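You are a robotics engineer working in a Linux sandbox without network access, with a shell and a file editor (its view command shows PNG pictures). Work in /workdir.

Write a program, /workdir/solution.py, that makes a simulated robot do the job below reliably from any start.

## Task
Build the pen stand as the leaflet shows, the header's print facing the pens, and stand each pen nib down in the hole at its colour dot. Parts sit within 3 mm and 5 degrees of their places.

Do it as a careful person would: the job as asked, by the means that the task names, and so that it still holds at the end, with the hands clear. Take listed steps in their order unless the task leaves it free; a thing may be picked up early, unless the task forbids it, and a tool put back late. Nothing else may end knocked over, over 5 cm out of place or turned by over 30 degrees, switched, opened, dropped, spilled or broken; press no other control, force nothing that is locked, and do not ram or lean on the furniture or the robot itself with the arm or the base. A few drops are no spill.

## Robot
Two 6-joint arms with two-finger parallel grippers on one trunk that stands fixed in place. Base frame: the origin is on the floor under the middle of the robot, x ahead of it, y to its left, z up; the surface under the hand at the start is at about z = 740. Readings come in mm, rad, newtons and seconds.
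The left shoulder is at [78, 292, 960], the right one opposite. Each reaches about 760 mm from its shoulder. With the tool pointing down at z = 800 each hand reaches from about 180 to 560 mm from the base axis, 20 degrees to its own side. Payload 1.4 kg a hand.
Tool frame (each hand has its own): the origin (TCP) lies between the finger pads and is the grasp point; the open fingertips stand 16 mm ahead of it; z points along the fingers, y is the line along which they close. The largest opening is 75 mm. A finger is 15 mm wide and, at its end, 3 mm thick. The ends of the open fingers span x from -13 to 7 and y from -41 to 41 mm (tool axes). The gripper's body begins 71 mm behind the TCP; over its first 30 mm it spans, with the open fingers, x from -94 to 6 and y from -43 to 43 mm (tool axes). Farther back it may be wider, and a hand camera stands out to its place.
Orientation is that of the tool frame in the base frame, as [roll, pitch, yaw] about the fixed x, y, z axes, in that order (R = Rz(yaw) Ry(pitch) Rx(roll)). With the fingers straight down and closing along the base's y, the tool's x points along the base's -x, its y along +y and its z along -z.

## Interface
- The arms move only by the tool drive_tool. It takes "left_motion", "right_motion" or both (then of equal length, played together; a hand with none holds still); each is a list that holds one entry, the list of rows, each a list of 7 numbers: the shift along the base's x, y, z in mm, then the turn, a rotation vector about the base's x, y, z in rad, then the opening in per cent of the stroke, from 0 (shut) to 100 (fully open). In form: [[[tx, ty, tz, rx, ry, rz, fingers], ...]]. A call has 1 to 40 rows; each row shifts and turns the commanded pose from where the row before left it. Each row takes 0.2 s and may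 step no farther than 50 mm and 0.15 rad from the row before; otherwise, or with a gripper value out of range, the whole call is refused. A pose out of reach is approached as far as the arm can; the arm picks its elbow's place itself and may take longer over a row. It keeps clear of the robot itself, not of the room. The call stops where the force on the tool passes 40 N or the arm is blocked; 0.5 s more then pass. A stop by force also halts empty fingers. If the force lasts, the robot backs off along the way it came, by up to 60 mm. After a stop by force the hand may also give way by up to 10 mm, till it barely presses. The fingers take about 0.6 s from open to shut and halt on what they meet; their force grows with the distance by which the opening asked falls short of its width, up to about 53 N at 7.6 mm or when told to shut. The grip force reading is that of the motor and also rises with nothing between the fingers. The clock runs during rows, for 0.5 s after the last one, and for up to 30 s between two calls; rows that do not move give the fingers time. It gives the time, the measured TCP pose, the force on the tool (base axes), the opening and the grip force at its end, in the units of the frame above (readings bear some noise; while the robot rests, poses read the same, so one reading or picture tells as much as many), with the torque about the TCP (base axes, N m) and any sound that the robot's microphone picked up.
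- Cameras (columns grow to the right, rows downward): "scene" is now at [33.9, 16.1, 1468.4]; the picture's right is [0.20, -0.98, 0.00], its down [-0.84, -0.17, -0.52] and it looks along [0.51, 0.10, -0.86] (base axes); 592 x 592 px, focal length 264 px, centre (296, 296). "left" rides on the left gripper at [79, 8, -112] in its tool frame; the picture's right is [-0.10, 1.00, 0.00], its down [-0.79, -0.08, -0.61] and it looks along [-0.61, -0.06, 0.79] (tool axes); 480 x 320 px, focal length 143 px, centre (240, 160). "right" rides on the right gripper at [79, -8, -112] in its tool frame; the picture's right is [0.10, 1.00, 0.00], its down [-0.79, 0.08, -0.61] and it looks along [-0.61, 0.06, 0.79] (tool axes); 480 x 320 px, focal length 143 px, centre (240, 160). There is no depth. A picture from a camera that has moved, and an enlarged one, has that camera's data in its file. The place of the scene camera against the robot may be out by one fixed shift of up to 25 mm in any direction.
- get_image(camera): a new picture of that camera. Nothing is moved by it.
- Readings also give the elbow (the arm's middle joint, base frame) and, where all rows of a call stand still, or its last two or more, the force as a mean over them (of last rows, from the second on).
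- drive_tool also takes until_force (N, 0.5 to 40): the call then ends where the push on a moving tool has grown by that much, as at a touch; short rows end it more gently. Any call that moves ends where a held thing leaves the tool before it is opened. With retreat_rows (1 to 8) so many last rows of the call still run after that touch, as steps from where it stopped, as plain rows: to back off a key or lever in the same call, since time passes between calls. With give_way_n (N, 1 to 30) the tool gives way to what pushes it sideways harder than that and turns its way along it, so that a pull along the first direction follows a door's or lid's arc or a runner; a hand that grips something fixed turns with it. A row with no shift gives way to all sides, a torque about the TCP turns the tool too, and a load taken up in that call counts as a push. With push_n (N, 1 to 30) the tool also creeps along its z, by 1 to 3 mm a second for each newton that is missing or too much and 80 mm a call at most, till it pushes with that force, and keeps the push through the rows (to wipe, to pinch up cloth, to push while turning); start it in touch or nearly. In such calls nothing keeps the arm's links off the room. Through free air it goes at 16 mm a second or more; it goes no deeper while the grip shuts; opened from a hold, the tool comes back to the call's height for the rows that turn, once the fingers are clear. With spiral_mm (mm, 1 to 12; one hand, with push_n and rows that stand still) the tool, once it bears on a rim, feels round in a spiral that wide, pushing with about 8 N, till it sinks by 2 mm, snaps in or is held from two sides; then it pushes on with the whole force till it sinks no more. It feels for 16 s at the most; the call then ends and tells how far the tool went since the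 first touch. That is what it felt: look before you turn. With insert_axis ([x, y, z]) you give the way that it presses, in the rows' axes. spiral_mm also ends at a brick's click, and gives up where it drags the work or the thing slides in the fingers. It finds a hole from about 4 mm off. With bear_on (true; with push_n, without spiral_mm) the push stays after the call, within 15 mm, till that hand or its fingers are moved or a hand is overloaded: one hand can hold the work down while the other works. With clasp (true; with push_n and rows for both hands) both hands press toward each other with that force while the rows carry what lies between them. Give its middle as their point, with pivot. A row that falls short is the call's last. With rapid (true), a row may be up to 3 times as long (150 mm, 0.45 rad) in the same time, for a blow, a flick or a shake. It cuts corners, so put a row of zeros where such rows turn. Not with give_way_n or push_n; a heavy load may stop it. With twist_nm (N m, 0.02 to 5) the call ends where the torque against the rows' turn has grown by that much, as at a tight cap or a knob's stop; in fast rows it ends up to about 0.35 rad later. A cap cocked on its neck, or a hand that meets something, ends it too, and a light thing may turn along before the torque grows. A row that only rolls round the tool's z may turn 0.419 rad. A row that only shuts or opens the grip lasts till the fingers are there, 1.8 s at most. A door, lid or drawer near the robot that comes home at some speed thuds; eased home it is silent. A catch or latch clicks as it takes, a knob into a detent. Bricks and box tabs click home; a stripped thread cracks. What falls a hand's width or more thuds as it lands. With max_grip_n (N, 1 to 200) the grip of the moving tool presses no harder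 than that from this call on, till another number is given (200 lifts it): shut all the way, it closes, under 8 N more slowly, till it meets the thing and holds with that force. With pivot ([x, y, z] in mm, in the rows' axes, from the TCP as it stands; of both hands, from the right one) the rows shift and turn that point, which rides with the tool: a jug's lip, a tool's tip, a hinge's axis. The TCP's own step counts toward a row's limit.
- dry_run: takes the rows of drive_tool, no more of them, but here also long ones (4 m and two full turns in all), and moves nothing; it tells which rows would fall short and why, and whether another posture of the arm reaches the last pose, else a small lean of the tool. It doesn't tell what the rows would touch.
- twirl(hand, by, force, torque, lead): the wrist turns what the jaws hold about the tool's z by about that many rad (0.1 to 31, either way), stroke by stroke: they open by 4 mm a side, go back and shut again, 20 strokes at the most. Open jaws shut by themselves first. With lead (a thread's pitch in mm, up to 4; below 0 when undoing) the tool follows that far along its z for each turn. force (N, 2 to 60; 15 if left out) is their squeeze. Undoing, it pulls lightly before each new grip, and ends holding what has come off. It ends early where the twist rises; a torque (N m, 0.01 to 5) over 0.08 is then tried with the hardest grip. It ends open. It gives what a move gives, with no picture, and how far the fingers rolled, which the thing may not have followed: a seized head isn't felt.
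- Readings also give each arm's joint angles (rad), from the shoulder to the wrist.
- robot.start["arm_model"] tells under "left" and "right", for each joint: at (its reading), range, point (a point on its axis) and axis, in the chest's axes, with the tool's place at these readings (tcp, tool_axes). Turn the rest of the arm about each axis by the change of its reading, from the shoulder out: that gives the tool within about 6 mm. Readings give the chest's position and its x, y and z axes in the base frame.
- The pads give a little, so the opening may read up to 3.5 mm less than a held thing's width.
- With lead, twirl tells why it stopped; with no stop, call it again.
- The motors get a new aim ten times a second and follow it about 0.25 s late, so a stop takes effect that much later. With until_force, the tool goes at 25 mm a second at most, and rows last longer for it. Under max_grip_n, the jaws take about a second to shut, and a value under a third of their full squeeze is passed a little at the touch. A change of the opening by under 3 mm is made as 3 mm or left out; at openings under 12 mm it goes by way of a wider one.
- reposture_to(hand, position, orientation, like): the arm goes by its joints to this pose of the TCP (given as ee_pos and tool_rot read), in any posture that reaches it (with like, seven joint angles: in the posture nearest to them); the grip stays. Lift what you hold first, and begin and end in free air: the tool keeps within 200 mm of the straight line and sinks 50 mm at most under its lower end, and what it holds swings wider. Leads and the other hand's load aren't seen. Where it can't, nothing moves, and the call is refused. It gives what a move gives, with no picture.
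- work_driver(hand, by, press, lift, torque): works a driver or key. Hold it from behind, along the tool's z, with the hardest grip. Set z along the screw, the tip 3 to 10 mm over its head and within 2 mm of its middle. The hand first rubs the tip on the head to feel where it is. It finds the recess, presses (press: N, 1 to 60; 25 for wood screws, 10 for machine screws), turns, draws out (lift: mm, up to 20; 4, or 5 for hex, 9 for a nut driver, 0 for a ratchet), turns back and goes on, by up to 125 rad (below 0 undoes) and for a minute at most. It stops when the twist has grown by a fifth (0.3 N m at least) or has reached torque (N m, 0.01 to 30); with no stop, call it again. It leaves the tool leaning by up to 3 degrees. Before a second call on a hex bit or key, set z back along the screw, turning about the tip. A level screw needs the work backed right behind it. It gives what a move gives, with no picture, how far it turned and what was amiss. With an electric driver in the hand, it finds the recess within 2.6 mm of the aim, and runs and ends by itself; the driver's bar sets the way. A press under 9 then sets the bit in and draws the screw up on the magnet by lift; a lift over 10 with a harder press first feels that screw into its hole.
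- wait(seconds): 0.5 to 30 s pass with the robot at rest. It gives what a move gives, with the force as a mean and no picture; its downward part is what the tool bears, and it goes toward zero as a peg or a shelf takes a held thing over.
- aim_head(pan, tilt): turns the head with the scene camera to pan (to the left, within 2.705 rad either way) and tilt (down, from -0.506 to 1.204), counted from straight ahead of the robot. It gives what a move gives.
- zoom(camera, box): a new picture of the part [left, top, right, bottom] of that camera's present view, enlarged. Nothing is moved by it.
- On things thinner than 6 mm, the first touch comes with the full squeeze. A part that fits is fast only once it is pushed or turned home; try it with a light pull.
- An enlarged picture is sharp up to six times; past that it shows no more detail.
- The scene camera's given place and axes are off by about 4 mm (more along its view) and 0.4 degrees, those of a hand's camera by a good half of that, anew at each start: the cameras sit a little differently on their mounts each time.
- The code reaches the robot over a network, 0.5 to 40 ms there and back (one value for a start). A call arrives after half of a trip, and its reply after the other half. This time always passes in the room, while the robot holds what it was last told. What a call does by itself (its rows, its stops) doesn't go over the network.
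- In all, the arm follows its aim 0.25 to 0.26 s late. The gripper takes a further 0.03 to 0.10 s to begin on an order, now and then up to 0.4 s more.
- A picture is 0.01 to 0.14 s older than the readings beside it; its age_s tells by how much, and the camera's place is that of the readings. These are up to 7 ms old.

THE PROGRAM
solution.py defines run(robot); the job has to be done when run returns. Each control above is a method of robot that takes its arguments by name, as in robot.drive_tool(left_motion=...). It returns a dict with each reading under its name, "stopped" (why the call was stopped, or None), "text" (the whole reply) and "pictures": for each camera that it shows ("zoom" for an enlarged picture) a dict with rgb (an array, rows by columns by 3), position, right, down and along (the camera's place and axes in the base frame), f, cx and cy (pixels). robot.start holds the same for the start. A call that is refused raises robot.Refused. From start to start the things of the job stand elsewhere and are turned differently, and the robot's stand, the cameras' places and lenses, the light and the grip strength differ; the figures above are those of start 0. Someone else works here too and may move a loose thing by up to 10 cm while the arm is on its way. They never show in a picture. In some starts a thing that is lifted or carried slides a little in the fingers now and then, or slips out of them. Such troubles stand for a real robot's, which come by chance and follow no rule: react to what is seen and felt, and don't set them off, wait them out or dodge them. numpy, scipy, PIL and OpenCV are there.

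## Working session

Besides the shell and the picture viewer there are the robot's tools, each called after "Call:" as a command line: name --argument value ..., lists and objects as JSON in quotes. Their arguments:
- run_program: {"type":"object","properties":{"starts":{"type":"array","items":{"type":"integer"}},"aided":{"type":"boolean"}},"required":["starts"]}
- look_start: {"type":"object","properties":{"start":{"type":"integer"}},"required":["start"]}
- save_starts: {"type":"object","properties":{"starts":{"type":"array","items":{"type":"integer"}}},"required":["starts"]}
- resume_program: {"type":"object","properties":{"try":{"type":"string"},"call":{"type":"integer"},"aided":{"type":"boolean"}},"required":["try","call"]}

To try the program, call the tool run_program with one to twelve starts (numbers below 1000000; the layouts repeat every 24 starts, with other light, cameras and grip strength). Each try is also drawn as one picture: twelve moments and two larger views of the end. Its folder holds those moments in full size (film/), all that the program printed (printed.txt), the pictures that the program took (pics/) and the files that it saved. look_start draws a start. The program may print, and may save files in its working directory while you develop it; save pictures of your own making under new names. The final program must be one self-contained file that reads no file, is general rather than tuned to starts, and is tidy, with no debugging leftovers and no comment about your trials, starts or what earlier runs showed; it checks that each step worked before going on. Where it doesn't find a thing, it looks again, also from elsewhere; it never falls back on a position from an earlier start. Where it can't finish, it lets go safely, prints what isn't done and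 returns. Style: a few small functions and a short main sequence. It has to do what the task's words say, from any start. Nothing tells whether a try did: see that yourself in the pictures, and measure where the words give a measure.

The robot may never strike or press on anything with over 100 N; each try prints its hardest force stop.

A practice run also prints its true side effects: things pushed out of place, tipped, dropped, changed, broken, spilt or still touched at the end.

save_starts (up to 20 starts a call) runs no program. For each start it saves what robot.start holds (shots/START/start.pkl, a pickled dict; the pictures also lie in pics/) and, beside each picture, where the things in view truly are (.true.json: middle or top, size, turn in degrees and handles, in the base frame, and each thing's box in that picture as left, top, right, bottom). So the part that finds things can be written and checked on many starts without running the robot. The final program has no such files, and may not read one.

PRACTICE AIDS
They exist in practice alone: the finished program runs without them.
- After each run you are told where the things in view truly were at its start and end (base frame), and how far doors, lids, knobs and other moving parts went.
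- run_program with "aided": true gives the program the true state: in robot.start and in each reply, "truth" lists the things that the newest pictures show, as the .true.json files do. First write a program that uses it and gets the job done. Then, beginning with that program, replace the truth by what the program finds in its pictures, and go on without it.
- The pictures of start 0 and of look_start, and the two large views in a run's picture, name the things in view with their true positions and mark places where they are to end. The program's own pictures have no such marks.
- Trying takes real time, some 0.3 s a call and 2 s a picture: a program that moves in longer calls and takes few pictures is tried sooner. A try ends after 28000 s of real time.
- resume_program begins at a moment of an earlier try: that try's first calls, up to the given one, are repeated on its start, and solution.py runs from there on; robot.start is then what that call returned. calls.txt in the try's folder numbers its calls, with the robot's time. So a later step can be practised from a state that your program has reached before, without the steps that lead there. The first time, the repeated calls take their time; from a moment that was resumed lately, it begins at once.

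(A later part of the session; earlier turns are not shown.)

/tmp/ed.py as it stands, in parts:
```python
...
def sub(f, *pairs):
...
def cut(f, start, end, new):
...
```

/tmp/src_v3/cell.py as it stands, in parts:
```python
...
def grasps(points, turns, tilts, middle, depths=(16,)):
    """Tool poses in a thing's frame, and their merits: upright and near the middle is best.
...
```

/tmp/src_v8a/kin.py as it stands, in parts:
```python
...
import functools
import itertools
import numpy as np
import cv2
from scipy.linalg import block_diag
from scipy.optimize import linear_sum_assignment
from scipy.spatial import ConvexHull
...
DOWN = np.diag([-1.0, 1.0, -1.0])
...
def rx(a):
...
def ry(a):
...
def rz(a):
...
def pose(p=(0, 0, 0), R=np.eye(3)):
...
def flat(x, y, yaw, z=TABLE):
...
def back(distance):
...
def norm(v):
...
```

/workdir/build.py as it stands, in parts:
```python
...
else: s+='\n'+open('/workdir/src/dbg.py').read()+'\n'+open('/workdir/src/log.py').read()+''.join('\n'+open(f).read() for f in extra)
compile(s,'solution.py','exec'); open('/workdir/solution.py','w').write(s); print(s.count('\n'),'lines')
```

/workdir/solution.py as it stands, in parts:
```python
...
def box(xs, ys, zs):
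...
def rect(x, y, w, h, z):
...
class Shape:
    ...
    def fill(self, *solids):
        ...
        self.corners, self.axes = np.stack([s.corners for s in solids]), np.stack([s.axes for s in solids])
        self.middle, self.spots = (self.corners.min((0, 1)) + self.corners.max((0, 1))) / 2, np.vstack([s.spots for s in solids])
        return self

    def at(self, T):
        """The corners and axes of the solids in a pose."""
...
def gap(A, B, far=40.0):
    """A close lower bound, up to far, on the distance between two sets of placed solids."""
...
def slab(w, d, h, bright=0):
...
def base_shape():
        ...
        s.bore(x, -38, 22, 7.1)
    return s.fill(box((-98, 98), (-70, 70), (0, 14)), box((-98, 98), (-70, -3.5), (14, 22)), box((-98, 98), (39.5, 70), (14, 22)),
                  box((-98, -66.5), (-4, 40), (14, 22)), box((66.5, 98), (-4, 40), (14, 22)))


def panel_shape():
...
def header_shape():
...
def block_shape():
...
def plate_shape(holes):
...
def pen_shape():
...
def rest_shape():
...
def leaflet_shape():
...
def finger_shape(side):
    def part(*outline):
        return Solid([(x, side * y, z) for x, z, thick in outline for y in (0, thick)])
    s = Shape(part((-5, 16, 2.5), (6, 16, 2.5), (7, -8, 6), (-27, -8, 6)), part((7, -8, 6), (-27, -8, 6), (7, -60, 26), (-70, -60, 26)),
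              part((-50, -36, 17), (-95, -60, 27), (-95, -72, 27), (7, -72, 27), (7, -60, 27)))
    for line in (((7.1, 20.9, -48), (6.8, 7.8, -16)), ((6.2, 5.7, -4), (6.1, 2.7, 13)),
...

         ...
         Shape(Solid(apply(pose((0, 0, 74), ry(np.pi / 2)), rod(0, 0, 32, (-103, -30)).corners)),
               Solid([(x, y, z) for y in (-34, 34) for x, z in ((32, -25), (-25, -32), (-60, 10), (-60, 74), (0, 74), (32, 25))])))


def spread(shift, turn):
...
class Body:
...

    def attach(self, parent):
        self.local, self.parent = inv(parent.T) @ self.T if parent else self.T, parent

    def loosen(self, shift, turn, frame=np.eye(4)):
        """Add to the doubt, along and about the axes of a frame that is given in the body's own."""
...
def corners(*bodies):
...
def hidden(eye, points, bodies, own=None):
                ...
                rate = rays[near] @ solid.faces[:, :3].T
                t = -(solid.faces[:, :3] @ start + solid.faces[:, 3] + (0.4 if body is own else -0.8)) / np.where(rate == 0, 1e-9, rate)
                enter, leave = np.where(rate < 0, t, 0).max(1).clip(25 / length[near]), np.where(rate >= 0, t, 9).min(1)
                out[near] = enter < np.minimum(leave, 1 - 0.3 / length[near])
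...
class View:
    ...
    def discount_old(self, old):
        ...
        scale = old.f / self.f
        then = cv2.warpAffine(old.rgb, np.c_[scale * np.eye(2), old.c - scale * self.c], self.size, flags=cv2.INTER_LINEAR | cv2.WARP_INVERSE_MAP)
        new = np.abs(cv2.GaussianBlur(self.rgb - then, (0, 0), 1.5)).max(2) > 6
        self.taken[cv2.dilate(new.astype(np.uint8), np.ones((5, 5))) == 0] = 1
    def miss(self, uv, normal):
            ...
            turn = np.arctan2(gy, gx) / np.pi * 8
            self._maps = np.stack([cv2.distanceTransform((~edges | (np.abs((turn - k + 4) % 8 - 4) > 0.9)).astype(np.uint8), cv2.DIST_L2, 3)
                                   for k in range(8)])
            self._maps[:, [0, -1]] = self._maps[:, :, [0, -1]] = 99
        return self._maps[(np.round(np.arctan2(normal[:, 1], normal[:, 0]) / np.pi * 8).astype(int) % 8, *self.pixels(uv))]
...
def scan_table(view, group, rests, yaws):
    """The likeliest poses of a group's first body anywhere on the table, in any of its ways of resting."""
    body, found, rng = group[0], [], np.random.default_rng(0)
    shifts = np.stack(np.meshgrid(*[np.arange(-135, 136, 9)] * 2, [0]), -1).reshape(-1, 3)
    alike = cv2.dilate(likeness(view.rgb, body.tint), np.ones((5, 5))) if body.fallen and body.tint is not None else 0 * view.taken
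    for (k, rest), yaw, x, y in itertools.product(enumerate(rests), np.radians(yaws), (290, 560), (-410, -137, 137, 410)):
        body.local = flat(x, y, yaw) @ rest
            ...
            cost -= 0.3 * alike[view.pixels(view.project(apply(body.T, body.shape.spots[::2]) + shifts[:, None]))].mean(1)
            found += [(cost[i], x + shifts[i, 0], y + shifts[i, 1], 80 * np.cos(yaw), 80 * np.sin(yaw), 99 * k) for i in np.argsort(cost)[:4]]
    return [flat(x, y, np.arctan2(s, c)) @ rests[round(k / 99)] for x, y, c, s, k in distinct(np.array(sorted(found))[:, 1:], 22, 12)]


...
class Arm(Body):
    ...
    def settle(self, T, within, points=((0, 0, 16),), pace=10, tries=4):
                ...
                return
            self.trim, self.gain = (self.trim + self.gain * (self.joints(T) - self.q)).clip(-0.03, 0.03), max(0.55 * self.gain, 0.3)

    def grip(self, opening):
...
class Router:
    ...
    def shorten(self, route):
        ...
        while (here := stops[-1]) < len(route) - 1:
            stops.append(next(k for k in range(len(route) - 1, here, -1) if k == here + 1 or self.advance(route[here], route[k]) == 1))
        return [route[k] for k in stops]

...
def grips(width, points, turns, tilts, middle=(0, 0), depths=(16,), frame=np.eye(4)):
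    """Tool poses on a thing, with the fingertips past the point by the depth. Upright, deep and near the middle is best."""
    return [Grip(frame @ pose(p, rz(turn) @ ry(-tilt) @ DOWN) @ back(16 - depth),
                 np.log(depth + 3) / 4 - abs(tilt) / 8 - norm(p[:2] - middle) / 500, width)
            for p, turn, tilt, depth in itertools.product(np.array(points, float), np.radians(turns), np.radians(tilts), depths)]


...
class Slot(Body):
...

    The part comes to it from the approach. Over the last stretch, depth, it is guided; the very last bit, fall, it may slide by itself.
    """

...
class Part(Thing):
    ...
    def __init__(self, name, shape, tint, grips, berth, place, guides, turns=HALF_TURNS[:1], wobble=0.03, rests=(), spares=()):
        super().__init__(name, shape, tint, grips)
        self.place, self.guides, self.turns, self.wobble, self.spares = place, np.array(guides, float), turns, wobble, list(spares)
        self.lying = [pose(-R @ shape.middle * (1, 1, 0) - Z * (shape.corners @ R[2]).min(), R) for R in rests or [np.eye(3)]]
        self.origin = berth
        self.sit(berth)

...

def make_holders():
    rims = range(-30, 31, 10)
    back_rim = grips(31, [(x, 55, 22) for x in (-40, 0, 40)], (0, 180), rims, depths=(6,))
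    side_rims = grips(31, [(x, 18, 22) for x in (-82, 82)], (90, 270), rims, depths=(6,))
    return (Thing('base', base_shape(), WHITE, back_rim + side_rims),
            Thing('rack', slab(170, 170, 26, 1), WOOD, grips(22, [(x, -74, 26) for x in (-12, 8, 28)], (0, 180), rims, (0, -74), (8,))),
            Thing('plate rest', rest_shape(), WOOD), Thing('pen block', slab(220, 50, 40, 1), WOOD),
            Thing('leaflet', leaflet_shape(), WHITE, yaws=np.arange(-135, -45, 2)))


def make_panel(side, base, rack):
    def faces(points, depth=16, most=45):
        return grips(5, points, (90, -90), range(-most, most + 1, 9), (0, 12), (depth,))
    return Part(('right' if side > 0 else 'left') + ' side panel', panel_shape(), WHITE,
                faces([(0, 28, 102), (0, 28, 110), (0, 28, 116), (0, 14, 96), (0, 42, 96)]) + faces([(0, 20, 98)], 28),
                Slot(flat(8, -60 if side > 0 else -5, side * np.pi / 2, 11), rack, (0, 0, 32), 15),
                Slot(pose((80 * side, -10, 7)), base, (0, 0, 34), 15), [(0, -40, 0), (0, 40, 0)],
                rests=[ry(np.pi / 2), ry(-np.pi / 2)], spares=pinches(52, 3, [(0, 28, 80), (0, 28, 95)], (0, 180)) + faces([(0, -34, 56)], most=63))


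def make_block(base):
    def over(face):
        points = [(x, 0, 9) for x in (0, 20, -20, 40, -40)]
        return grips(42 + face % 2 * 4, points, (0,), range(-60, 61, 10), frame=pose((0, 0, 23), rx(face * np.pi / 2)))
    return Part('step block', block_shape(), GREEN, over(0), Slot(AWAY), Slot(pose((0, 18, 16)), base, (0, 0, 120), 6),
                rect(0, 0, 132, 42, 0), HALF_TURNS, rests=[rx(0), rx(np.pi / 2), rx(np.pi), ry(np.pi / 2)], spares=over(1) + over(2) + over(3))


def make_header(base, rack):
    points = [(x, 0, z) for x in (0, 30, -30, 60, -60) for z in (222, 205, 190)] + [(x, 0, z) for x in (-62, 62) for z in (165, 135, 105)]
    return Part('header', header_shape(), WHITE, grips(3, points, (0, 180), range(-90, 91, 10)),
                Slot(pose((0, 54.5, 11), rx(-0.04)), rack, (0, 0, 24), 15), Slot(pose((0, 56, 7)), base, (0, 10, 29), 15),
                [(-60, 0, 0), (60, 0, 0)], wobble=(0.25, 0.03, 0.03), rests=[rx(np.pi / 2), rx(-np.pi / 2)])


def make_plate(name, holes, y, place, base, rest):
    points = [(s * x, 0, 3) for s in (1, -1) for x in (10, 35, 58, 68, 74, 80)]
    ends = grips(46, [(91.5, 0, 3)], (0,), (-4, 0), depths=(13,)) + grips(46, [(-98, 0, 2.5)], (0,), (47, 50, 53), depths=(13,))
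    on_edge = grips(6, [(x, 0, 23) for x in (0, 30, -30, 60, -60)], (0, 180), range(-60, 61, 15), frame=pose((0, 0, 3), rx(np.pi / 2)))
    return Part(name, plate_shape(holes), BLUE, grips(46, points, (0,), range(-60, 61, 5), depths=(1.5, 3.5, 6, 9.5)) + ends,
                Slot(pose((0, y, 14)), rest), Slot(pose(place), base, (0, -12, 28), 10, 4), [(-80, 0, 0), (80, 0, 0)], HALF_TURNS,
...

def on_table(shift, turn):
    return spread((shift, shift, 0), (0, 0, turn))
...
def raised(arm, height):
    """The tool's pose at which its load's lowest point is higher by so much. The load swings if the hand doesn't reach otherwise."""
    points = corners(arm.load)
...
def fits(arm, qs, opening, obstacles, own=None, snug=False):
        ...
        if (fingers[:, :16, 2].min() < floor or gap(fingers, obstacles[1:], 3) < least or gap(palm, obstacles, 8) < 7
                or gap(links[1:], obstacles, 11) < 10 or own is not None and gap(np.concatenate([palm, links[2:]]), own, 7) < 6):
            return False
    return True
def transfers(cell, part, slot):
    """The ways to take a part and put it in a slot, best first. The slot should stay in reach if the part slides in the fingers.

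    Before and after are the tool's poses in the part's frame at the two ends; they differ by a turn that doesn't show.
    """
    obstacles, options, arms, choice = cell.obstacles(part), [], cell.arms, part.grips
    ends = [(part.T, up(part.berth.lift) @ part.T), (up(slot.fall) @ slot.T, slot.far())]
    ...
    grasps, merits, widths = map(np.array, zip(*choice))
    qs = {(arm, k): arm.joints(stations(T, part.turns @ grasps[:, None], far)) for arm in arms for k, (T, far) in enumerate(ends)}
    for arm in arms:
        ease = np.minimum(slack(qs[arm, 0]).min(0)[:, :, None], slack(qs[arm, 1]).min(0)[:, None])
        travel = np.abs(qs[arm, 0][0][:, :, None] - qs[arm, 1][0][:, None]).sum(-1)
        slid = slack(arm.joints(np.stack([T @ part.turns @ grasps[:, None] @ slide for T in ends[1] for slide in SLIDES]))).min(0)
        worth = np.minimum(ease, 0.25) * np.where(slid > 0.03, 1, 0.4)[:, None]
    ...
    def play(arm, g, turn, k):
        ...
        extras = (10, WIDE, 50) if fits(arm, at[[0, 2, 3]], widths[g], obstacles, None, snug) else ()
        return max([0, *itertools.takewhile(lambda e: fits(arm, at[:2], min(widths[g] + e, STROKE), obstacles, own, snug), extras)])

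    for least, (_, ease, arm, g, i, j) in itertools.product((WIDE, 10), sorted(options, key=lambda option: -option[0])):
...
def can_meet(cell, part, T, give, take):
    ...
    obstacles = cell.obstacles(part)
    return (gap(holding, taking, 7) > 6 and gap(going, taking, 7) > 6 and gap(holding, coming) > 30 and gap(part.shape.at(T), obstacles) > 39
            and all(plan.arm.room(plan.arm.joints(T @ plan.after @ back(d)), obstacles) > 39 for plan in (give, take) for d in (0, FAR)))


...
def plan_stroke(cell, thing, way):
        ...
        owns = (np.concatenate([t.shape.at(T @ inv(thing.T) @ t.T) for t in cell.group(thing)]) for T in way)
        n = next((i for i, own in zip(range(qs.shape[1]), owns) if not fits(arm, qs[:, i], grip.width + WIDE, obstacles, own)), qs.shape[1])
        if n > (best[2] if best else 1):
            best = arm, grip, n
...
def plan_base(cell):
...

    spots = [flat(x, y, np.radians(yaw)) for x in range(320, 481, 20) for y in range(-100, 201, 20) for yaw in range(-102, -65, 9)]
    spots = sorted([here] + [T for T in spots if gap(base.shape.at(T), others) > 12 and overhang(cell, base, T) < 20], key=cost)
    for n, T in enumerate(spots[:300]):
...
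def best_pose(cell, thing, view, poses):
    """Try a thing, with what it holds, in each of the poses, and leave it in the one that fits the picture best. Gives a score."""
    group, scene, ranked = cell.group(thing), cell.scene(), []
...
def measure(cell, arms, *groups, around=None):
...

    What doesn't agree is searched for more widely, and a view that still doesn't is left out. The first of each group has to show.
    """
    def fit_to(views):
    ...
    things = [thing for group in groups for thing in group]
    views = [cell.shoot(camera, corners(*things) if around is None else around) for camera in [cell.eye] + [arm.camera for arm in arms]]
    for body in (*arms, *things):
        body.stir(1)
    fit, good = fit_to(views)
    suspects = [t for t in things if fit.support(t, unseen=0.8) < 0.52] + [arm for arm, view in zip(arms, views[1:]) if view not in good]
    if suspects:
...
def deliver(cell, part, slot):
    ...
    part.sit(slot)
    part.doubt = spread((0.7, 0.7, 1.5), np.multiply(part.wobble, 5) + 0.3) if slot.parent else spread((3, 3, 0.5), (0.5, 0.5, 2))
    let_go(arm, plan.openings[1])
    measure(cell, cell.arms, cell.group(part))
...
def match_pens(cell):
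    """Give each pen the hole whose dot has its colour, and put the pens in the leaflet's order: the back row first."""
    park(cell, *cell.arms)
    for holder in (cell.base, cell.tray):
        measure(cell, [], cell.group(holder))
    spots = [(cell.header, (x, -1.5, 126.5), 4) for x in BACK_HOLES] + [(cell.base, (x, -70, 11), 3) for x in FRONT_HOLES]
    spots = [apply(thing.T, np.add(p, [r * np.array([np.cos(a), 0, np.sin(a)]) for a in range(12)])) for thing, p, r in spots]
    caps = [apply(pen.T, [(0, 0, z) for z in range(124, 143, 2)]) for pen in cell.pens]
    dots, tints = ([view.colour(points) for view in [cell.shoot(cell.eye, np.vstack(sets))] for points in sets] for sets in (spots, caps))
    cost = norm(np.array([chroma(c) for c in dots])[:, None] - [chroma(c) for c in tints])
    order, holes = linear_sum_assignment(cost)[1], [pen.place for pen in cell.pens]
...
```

```bash
cd /workdir && cp -r src /tmp/src_v8b && python3 - <<'E'
exec(open('/tmp/ed.py').read())
s=open('src/kin.py').read().rstrip('\n')+'\n'
s='''"""Builds the pen stand and fills it with the pens.

The things are found by fitting their outlines to the pictures. The same fits correct the arms' readings, so a part is
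brought to its place by sight, with the free hand's camera looking on. After any trouble the robot takes stock and goes
on from what it sees. Lengths are in mm, and poses are 4 x 4 matrices in the robot's base frame.
"""
'''+s.replace('import itertools\nimport numpy as np\nimport cv2\n','import itertools\n\nimport cv2\nimport numpy as np\n')
open('src/kin.py','w').write(s)
cut('shapes','    def attach(self','    def loosen','')
sub('shapes',
"        self.middle, self.spots = (self.corners.min((0, 1)) + self.corners.max((0, 1))) / 2, np.vstack([s.spots for s in solids])\n",
"        self.middle = (self.corners.min((0, 1)) + self.corners.max((0, 1))) / 2\n        self.spots = np.vstack([s.spots for s in solids])\n",
"""    return s.fill(box((-98, 98), (-70, 70), (0, 14)), box((-98, 98), (-70, -3.5), (14, 22)), box((-98, 98), (39.5, 70), (14, 22)),
                  box((-98, -66.5), (-4, 40), (14, 22)), box((66.5, 98), (-4, 40), (14, 22)))""",
"""    rims = (((-98, 98), (-70, -3.5)), ((-98, 98), (39.5, 70)), ((-98, -66.5), (-4, 40)), ((66.5, 98), (-4, 40)))
    return s.fill(box((-98, 98), (-70, 70), (0, 14)), *(box(*rim, (14, 22)) for rim in rims))""",
"(-27, -8, 6)), part((7, -8, 6)","(-27, -8, 6)),\n              part((7, -8, 6)",
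"for y in (-34, 34) for x, z in ((32","for y in (-34, 34)\n                      for x, z in ((32")
sub('vis',
"""                t = -(solid.faces[:, :3] @ start + solid.faces[:, 3] + (0.4 if body is own else -0.8)) / np.where(rate == 0, 1e-9, rate)
""","""                heights = solid.faces[:, :3] @ start + solid.faces[:, 3] + (0.4 if body is own else -0.8)
                t = -heights / np.where(rate == 0, 1e-9, rate)
""",
"""        then = cv2.warpAffine(old.rgb, np.c_[scale * np.eye(2), old.c - scale * self.c], self.size, flags=cv2.INTER_LINEAR | cv2.WARP_INVERSE_MAP)
""","""        to_old = np.c_[scale * np.eye(2), old.c - scale * self.c]
        then = cv2.warpAffine(old.rgb, to_old, self.size, flags=cv2.INTER_LINEAR | cv2.WARP_INVERSE_MAP)
""",
"""            self._maps = np.stack([cv2.distanceTransform((~edges | (np.abs((turn - k + 4) % 8 - 4) > 0.9)).astype(np.uint8), cv2.DIST_L2, 3)
                                   for k in range(8)])
""","""            blanks = [~edges | (np.abs((turn - k + 4) % 8 - 4) > 0.9) for k in range(8)]
            self._maps = np.stack([cv2.distanceTransform(blank.astype(np.uint8), cv2.DIST_L2, 3) for blank in blanks])
""",
'''in any of its ways of resting."""''','''in any of its ways of resting.

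    What has fallen may lie among other things, so its colour counts too.
    """''',
"""    alike = cv2.dilate(likeness(view.rgb, body.tint), np.ones((5, 5))) if body.fallen and body.tint is not None else 0 * view.taken
""","""    by_colour = body.fallen and body.tint is not None
    alike = cv2.dilate(likeness(view.rgb, body.tint), np.ones((5, 5))) if by_colour else 0 * view.taken
""",
"""            found += [(cost[i], x + shifts[i, 0], y + shifts[i, 1], 80 * np.cos(yaw), 80 * np.sin(yaw), 99 * k) for i in np.argsort(cost)[:4]]
    return [flat(x, y, np.arctan2(s, c)) @ rests[round(k / 99)] for x, y, c, s, k in distinct(np.array(sorted(found))[:, 1:], 22, 12)]
""","""            heading = 80 * np.cos(yaw), 80 * np.sin(yaw), 99 * k
            found += [(cost[i], x + shifts[i, 0], y + shifts[i, 1], *heading) for i in np.argsort(cost)[:4]]
    best = distinct(np.array(sorted(found))[:, 1:], 22, 12)
    return [flat(x, y, np.arctan2(s, c)) @ rests[round(k / 99)] for x, y, c, s, k in best]
""")
sub('arm',
"            self.trim, self.gain = (self.trim + self.gain * (self.joints(T) - self.q)).clip(-0.03, 0.03), max(0.55 * self.gain, 0.3)\n",
"            self.trim = (self.trim + self.gain * (self.joints(T) - self.q)).clip(-0.03, 0.03)\n            self.gain = max(0.55 * self.gain, 0.3)\n",
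"""            stops.append(next(k for k in range(len(route) - 1, here, -1) if k == here + 1 or self.advance(route[here], route[k]) == 1))
""","""            free = (k for k in range(len(route) - 1, here + 1, -1) if self.advance(route[here], route[k]) == 1)
            stops.append(next(free, here + 1))
""")
sub('cell',
"""    return [Grip(frame @ pose(p, rz(turn) @ ry(-tilt) @ DOWN) @ back(16 - depth),
                 np.log(depth + 3) / 4 - abs(tilt) / 8 - norm(p[:2] - middle) / 500, width)
            for p, turn, tilt, depth in itertools.product(np.array(points, float), np.radians(turns), np.radians(tilts), depths)]
""","""    ways = itertools.product(np.array(points, float), np.radians(turns), np.radians(tilts), depths)
    return [Grip(frame @ pose(p, rz(turn) @ ry(-tilt) @ DOWN) @ back(16 - depth),
                 np.log(depth + 3) / 4 - abs(tilt) / 8 - norm(p[:2] - middle) / 500, width) for p, turn, tilt, depth in ways]
""",
"Over the last stretch, depth, it is guided; the very last bit, fall, it may slide by itself.","Over the last stretch, depth, it is guided; the very last bit, fall, it may slide\n    by itself.",
"        self.place, self.guides, self.turns, self.wobble, self.spares = place, np.array(guides, float), turns, wobble, list(spares)\n",
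"        self.origin, self.place, self.guides = berth, place, np.array(guides, float)\n        self.turns, self.wobble, self.spares = turns, wobble, list(spares)\n",
"        self.origin = berth\n","")
cut('cell','def make_holders','def on_table','''def make_holders():
    tilts = range(-30, 31, 10)
    back_rim = grips(31, [(x, 55, 22) for x in (-40, 0, 40)], (0, 180), tilts, depths=(6,))
    side_rims = grips(31, [(x, 18, 22) for x in (-82, 82)], (90, 270), tilts, depths=(6,))
    rack_rim = grips(22, [(x, -74, 26) for x in (-12, 8, 28)], (0, 180), tilts, (0, -74), (8,))
    return (Thing('base', base_shape(), WHITE, back_rim + side_rims), Thing('rack', slab(170, 170, 26, 1), WOOD, rack_rim),
            Thing('plate rest', rest_shape(), WOOD), Thing('pen block', slab(220, 50, 40, 1), WOOD),
            Thing('leaflet', leaflet_shape(), WHITE, yaws=np.arange(-135, -45, 2)))


def make_panel(side, base, rack):
    def faces(points, depth=16, most=45):
        return grips(5, points, (90, -90), range(-most, most + 1, 9), (0, 12), (depth,))

    upright = faces([(0, 28, 102), (0, 28, 110), (0, 28, 116), (0, 14, 96), (0, 42, 96)]) + faces([(0, 20, 98)], 28)
    spares = pinches(52, 3, [(0, 28, 80), (0, 28, 95)], (0, 180)) + faces([(0, -34, 56)], most=63)
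    berth = Slot(flat(8, -60 if side > 0 else -5, side * np.pi / 2, 11), rack, (0, 0, 32), 15)
    place = Slot(pose((80 * side, -10, 7)), base, (0, 0, 34), 15)
    return Part(('right' if side > 0 else 'left') + ' side panel', panel_shape(), WHITE, upright, berth, place,
                [(0, -40, 0), (0, 40, 0)], rests=[ry(np.pi / 2), ry(-np.pi / 2)], spares=spares)


def make_block(base):
    def over(face):
        points = [(x, 0, 9) for x in (0, 20, -20, 40, -40)]
        return grips(42 + face % 2 * 4, points, (0,), range(-60, 61, 10), frame=pose((0, 0, 23), rx(face * np.pi / 2)))

    place = Slot(pose((0, 18, 16)), base, (0, 0, 120), 6)
    return Part('step block', block_shape(), GREEN, over(0), Slot(AWAY), place, rect(0, 0, 132, 42, 0), HALF_TURNS,
                rests=[rx(0), rx(np.pi / 2), rx(np.pi), ry(np.pi / 2)], spares=over(1) + over(2) + over(3))


def make_header(base, rack):
    top = [(x, 0, z) for x in (0, 30, -30, 60, -60) for z in (222, 205, 190)]
    sides = [(x, 0, z) for x in (-62, 62) for z in (165, 135, 105)]
    berth = Slot(pose((0, 54.5, 11), rx(-0.04)), rack, (0, 0, 24), 15)
    place = Slot(pose((0, 56, 7)), base, (0, 10, 29), 15)
    return Part('header', header_shape(), WHITE, grips(3, top + sides, (0, 180), range(-90, 91, 10)), berth, place,
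                [(-60, 0, 0), (60, 0, 0)], wobble=(0.25, 0.03, 0.03), rests=[rx(np.pi / 2), rx(-np.pi / 2)])


def make_plate(name, holes, y, seat, base, rest):
    points = [(s * x, 0, 3) for s in (1, -1) for x in (10, 35, 58, 68, 74, 80)]
    across = grips(46, points, (0,), range(-60, 61, 5), depths=(1.5, 3.5, 6, 9.5))
    ends = grips(46, [(91.5, 0, 3)], (0,), (-4, 0), depths=(13,)) + grips(46, [(-98, 0, 2.5)], (0,), (47, 50, 53), depths=(13,))
    on_edge = pose((0, 0, 3), rx(np.pi / 2))
    spares = grips(6, [(x, 0, 23) for x in (0, 30, -30, 60, -60)], (0, 180), range(-60, 61, 15), frame=on_edge)
    berth, place = Slot(pose((0, y, 14)), rest), Slot(pose(seat), base, (0, -12, 28), 10, 4)
    return Part(name, plate_shape(holes), BLUE, across + ends, berth, place, [(-80, 0, 0), (80, 0, 0)], HALF_TURNS,
                rests=[rx(0), rx(np.pi / 2)], spares=spares)


def make_pen(x, hole, base, tray):
    by_cap = grips(11, [(0, 0, 132)], (0,), range(0, 71, 10))
    berth, place = Slot(pose((x, 0, 6)), tray, (0, 0, 50), 34, 4), Slot(pose(hole), base, (0, 0, 98), 75, 4)
    return Part('pen', pen_shape(), None, by_cap, berth, place, [(0, 0, 0), (0, 0, 60)], ALL_TURNS, (0.25, 0.25, 0),
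                rests=[ry(np.pi / 2)], spares=pinches(11, 4.8, [(0, 0, z) for z in (132, 108, 74)], (0,)))


''')
sub('plan',
'''"""The tool's pose at which its load's lowest point is higher by so much. The load swings if the hand doesn't reach otherwise."""''',
'''"""The tool's pose that has its load's lowest point higher by so much. The load swings if the reach calls for it."""''',
"""                or gap(links[1:], obstacles, 11) < 10 or own is not None and""","""                or gap(links[1:], obstacles, 11) < 10
                or own is not None and""",
'''best first. The slot should stay in reach if the part slides in the fingers.

    Before and after are the tool's poses in the part's frame at the two ends; they differ by a turn that doesn't show.
''','''best first.

    The slot should stay in reach if the part slides in the fingers. Before and after are the tool's poses in the part's
    frame at the two ends; they differ by a turn that doesn't show.
''',
"""    qs = {(arm, k): arm.joints(stations(T, part.turns @ grasps[:, None], far)) for arm in arms for k, (T, far) in enumerate(ends)}
""","""    turned = part.turns @ grasps[:, None]
    qs = {(arm, k): arm.joints(stations(T, turned, far)) for arm in arms for k, (T, far) in enumerate(ends)}
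""",
"T @ part.turns @ grasps[:, None] @ slide","T @ turned @ slide",
"""        return max([0, *itertools.takewhile(lambda e: fits(arm, at[:2], min(widths[g] + e, STROKE), obstacles, own, snug), extras)])
""","""        free = itertools.takewhile(lambda extra: fits(arm, at[:2], min(widths[g] + extra, STROKE), obstacles, own, snug), extras)
        return max(free, default=0)
""",
"""    return (gap(holding, taking, 7) > 6 and gap(going, taking, 7) > 6 and gap(holding, coming) > 30 and gap(part.shape.at(T), obstacles) > 39
            and all(plan.arm.room(plan.arm.joints(T @ plan.after @ back(d)), obstacles) > 39 for plan in (give, take) for d in (0, FAR)))
""","""    rooms = (plan.arm.room(plan.arm.joints(T @ plan.after @ back(d)), obstacles) for plan in (give, take) for d in (0, FAR))
    return (gap(holding, taking, 7) > 6 and gap(going, taking, 7) > 6 and gap(holding, coming) > 30
            and gap(part.shape.at(T), obstacles) > 39 and all(room > 39 for room in rooms))
""",
"""        n = next((i for i, own in zip(range(qs.shape[1]), owns) if not fits(arm, qs[:, i], grip.width + WIDE, obstacles, own)), qs.shape[1])
""","""        blocked = (i for i, own in zip(range(qs.shape[1]), owns) if not fits(arm, qs[:, i], grip.width + WIDE, obstacles, own))
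        n = next(blocked, qs.shape[1])
""",
"""    spots = [flat(x, y, np.radians(yaw)) for x in range(320, 481, 20) for y in range(-100, 201, 20) for yaw in range(-102, -65, 9)]
""","""    grid = itertools.product(range(320, 481, 20), range(-100, 201, 20), np.radians(range(-102, -65, 9)))
    spots = [flat(*spot) for spot in grid]
""")
sub('see',
'''"""Try a thing, with what it holds, in each of the poses, and leave it in the one that fits the picture best. Gives a score."""''',
'''"""Try a thing, with what it holds, in each pose, and leave it in the one that fits the picture best. Gives a score."""''',
"is left out. The first of each group has to show.","is left out.\n    The first of each group has to show.",
"""    views = [cell.shoot(camera, corners(*things) if around is None else around) for camera in [cell.eye] + [arm.camera for arm in arms]]
""","""    cameras = [cell.eye] + [arm.camera for arm in arms]
    views = [cell.shoot(camera, corners(*things) if around is None else around) for camera in cameras]
""",
"< 0.52] + [arm for arm, view","< 0.52]\n    suspects += [arm for arm, view")
sub('job',
"""    part.doubt = spread((0.7, 0.7, 1.5), np.multiply(part.wobble, 5) + 0.3) if slot.parent else spread((3, 3, 0.5), (0.5, 0.5, 2))
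""","""    in_holder, on_its_own = spread((0.7, 0.7, 1.5), np.multiply(part.wobble, 5) + 0.3), spread((3, 3, 0.5), (0.5, 0.5, 2))
    part.doubt = in_holder if slot.parent else on_its_own
""",
"""    dots, tints = ([view.colour(points) for view in [cell.shoot(cell.eye, np.vstack(sets))] for points in sets] for sets in (spots, caps))
""","""    dots, tints = colours(spots), colours(caps)
""",
'''the back row first."""
    park(''','''the back row first."""
    def colours(patches):
        view = cell.shoot(cell.eye, np.vstack(patches))
        return [view.colour(points) for points in patches]

    park(''',
"norm(np.array([chroma(c) for c in dots])[:, None] - [chroma(c) for c in tints])","norm(chroma(dots)[:, None] - chroma(tints))")
E
python3 build.py final; awk 'length>130' solution.py; grep -n -A2 "^$" solution.py | head -0; python3 - <<'E'
import re
s=open('/workdir/solution.py').read()
print([s[:m.start()].count('\n') for m in re.finditer(r'\n\n\n\n',s)], repr(s[-60:]))
print([l for l in s.split('\n') if '#' in l])
E
python3 build.py
```

```text
1893 lines
[] "    print(f'Taking stock, as {trouble}.')\n    give_up(cell)\n"
['# ---------------------------------------------------------------- frames', '# ---------------------------------------------------------------- arm kinematics', '# ---------------------------------------------------------------- shapes', '# ---------------------------------------------------------------- fitting shapes to pictures', '# ---------------------------------------------------------------- the arms', '# ---------------------------------------------------------------- the things of the job', '# ---------------------------------------------------------------- choosing grips, viewpoints and places', '# ----------------------------------------------------------------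 moving about and looking', '# ---------------------------------------------------------------- gripping and placing', '# ---------------------------------------------------------------- the steps of the job']
2028 lines
```

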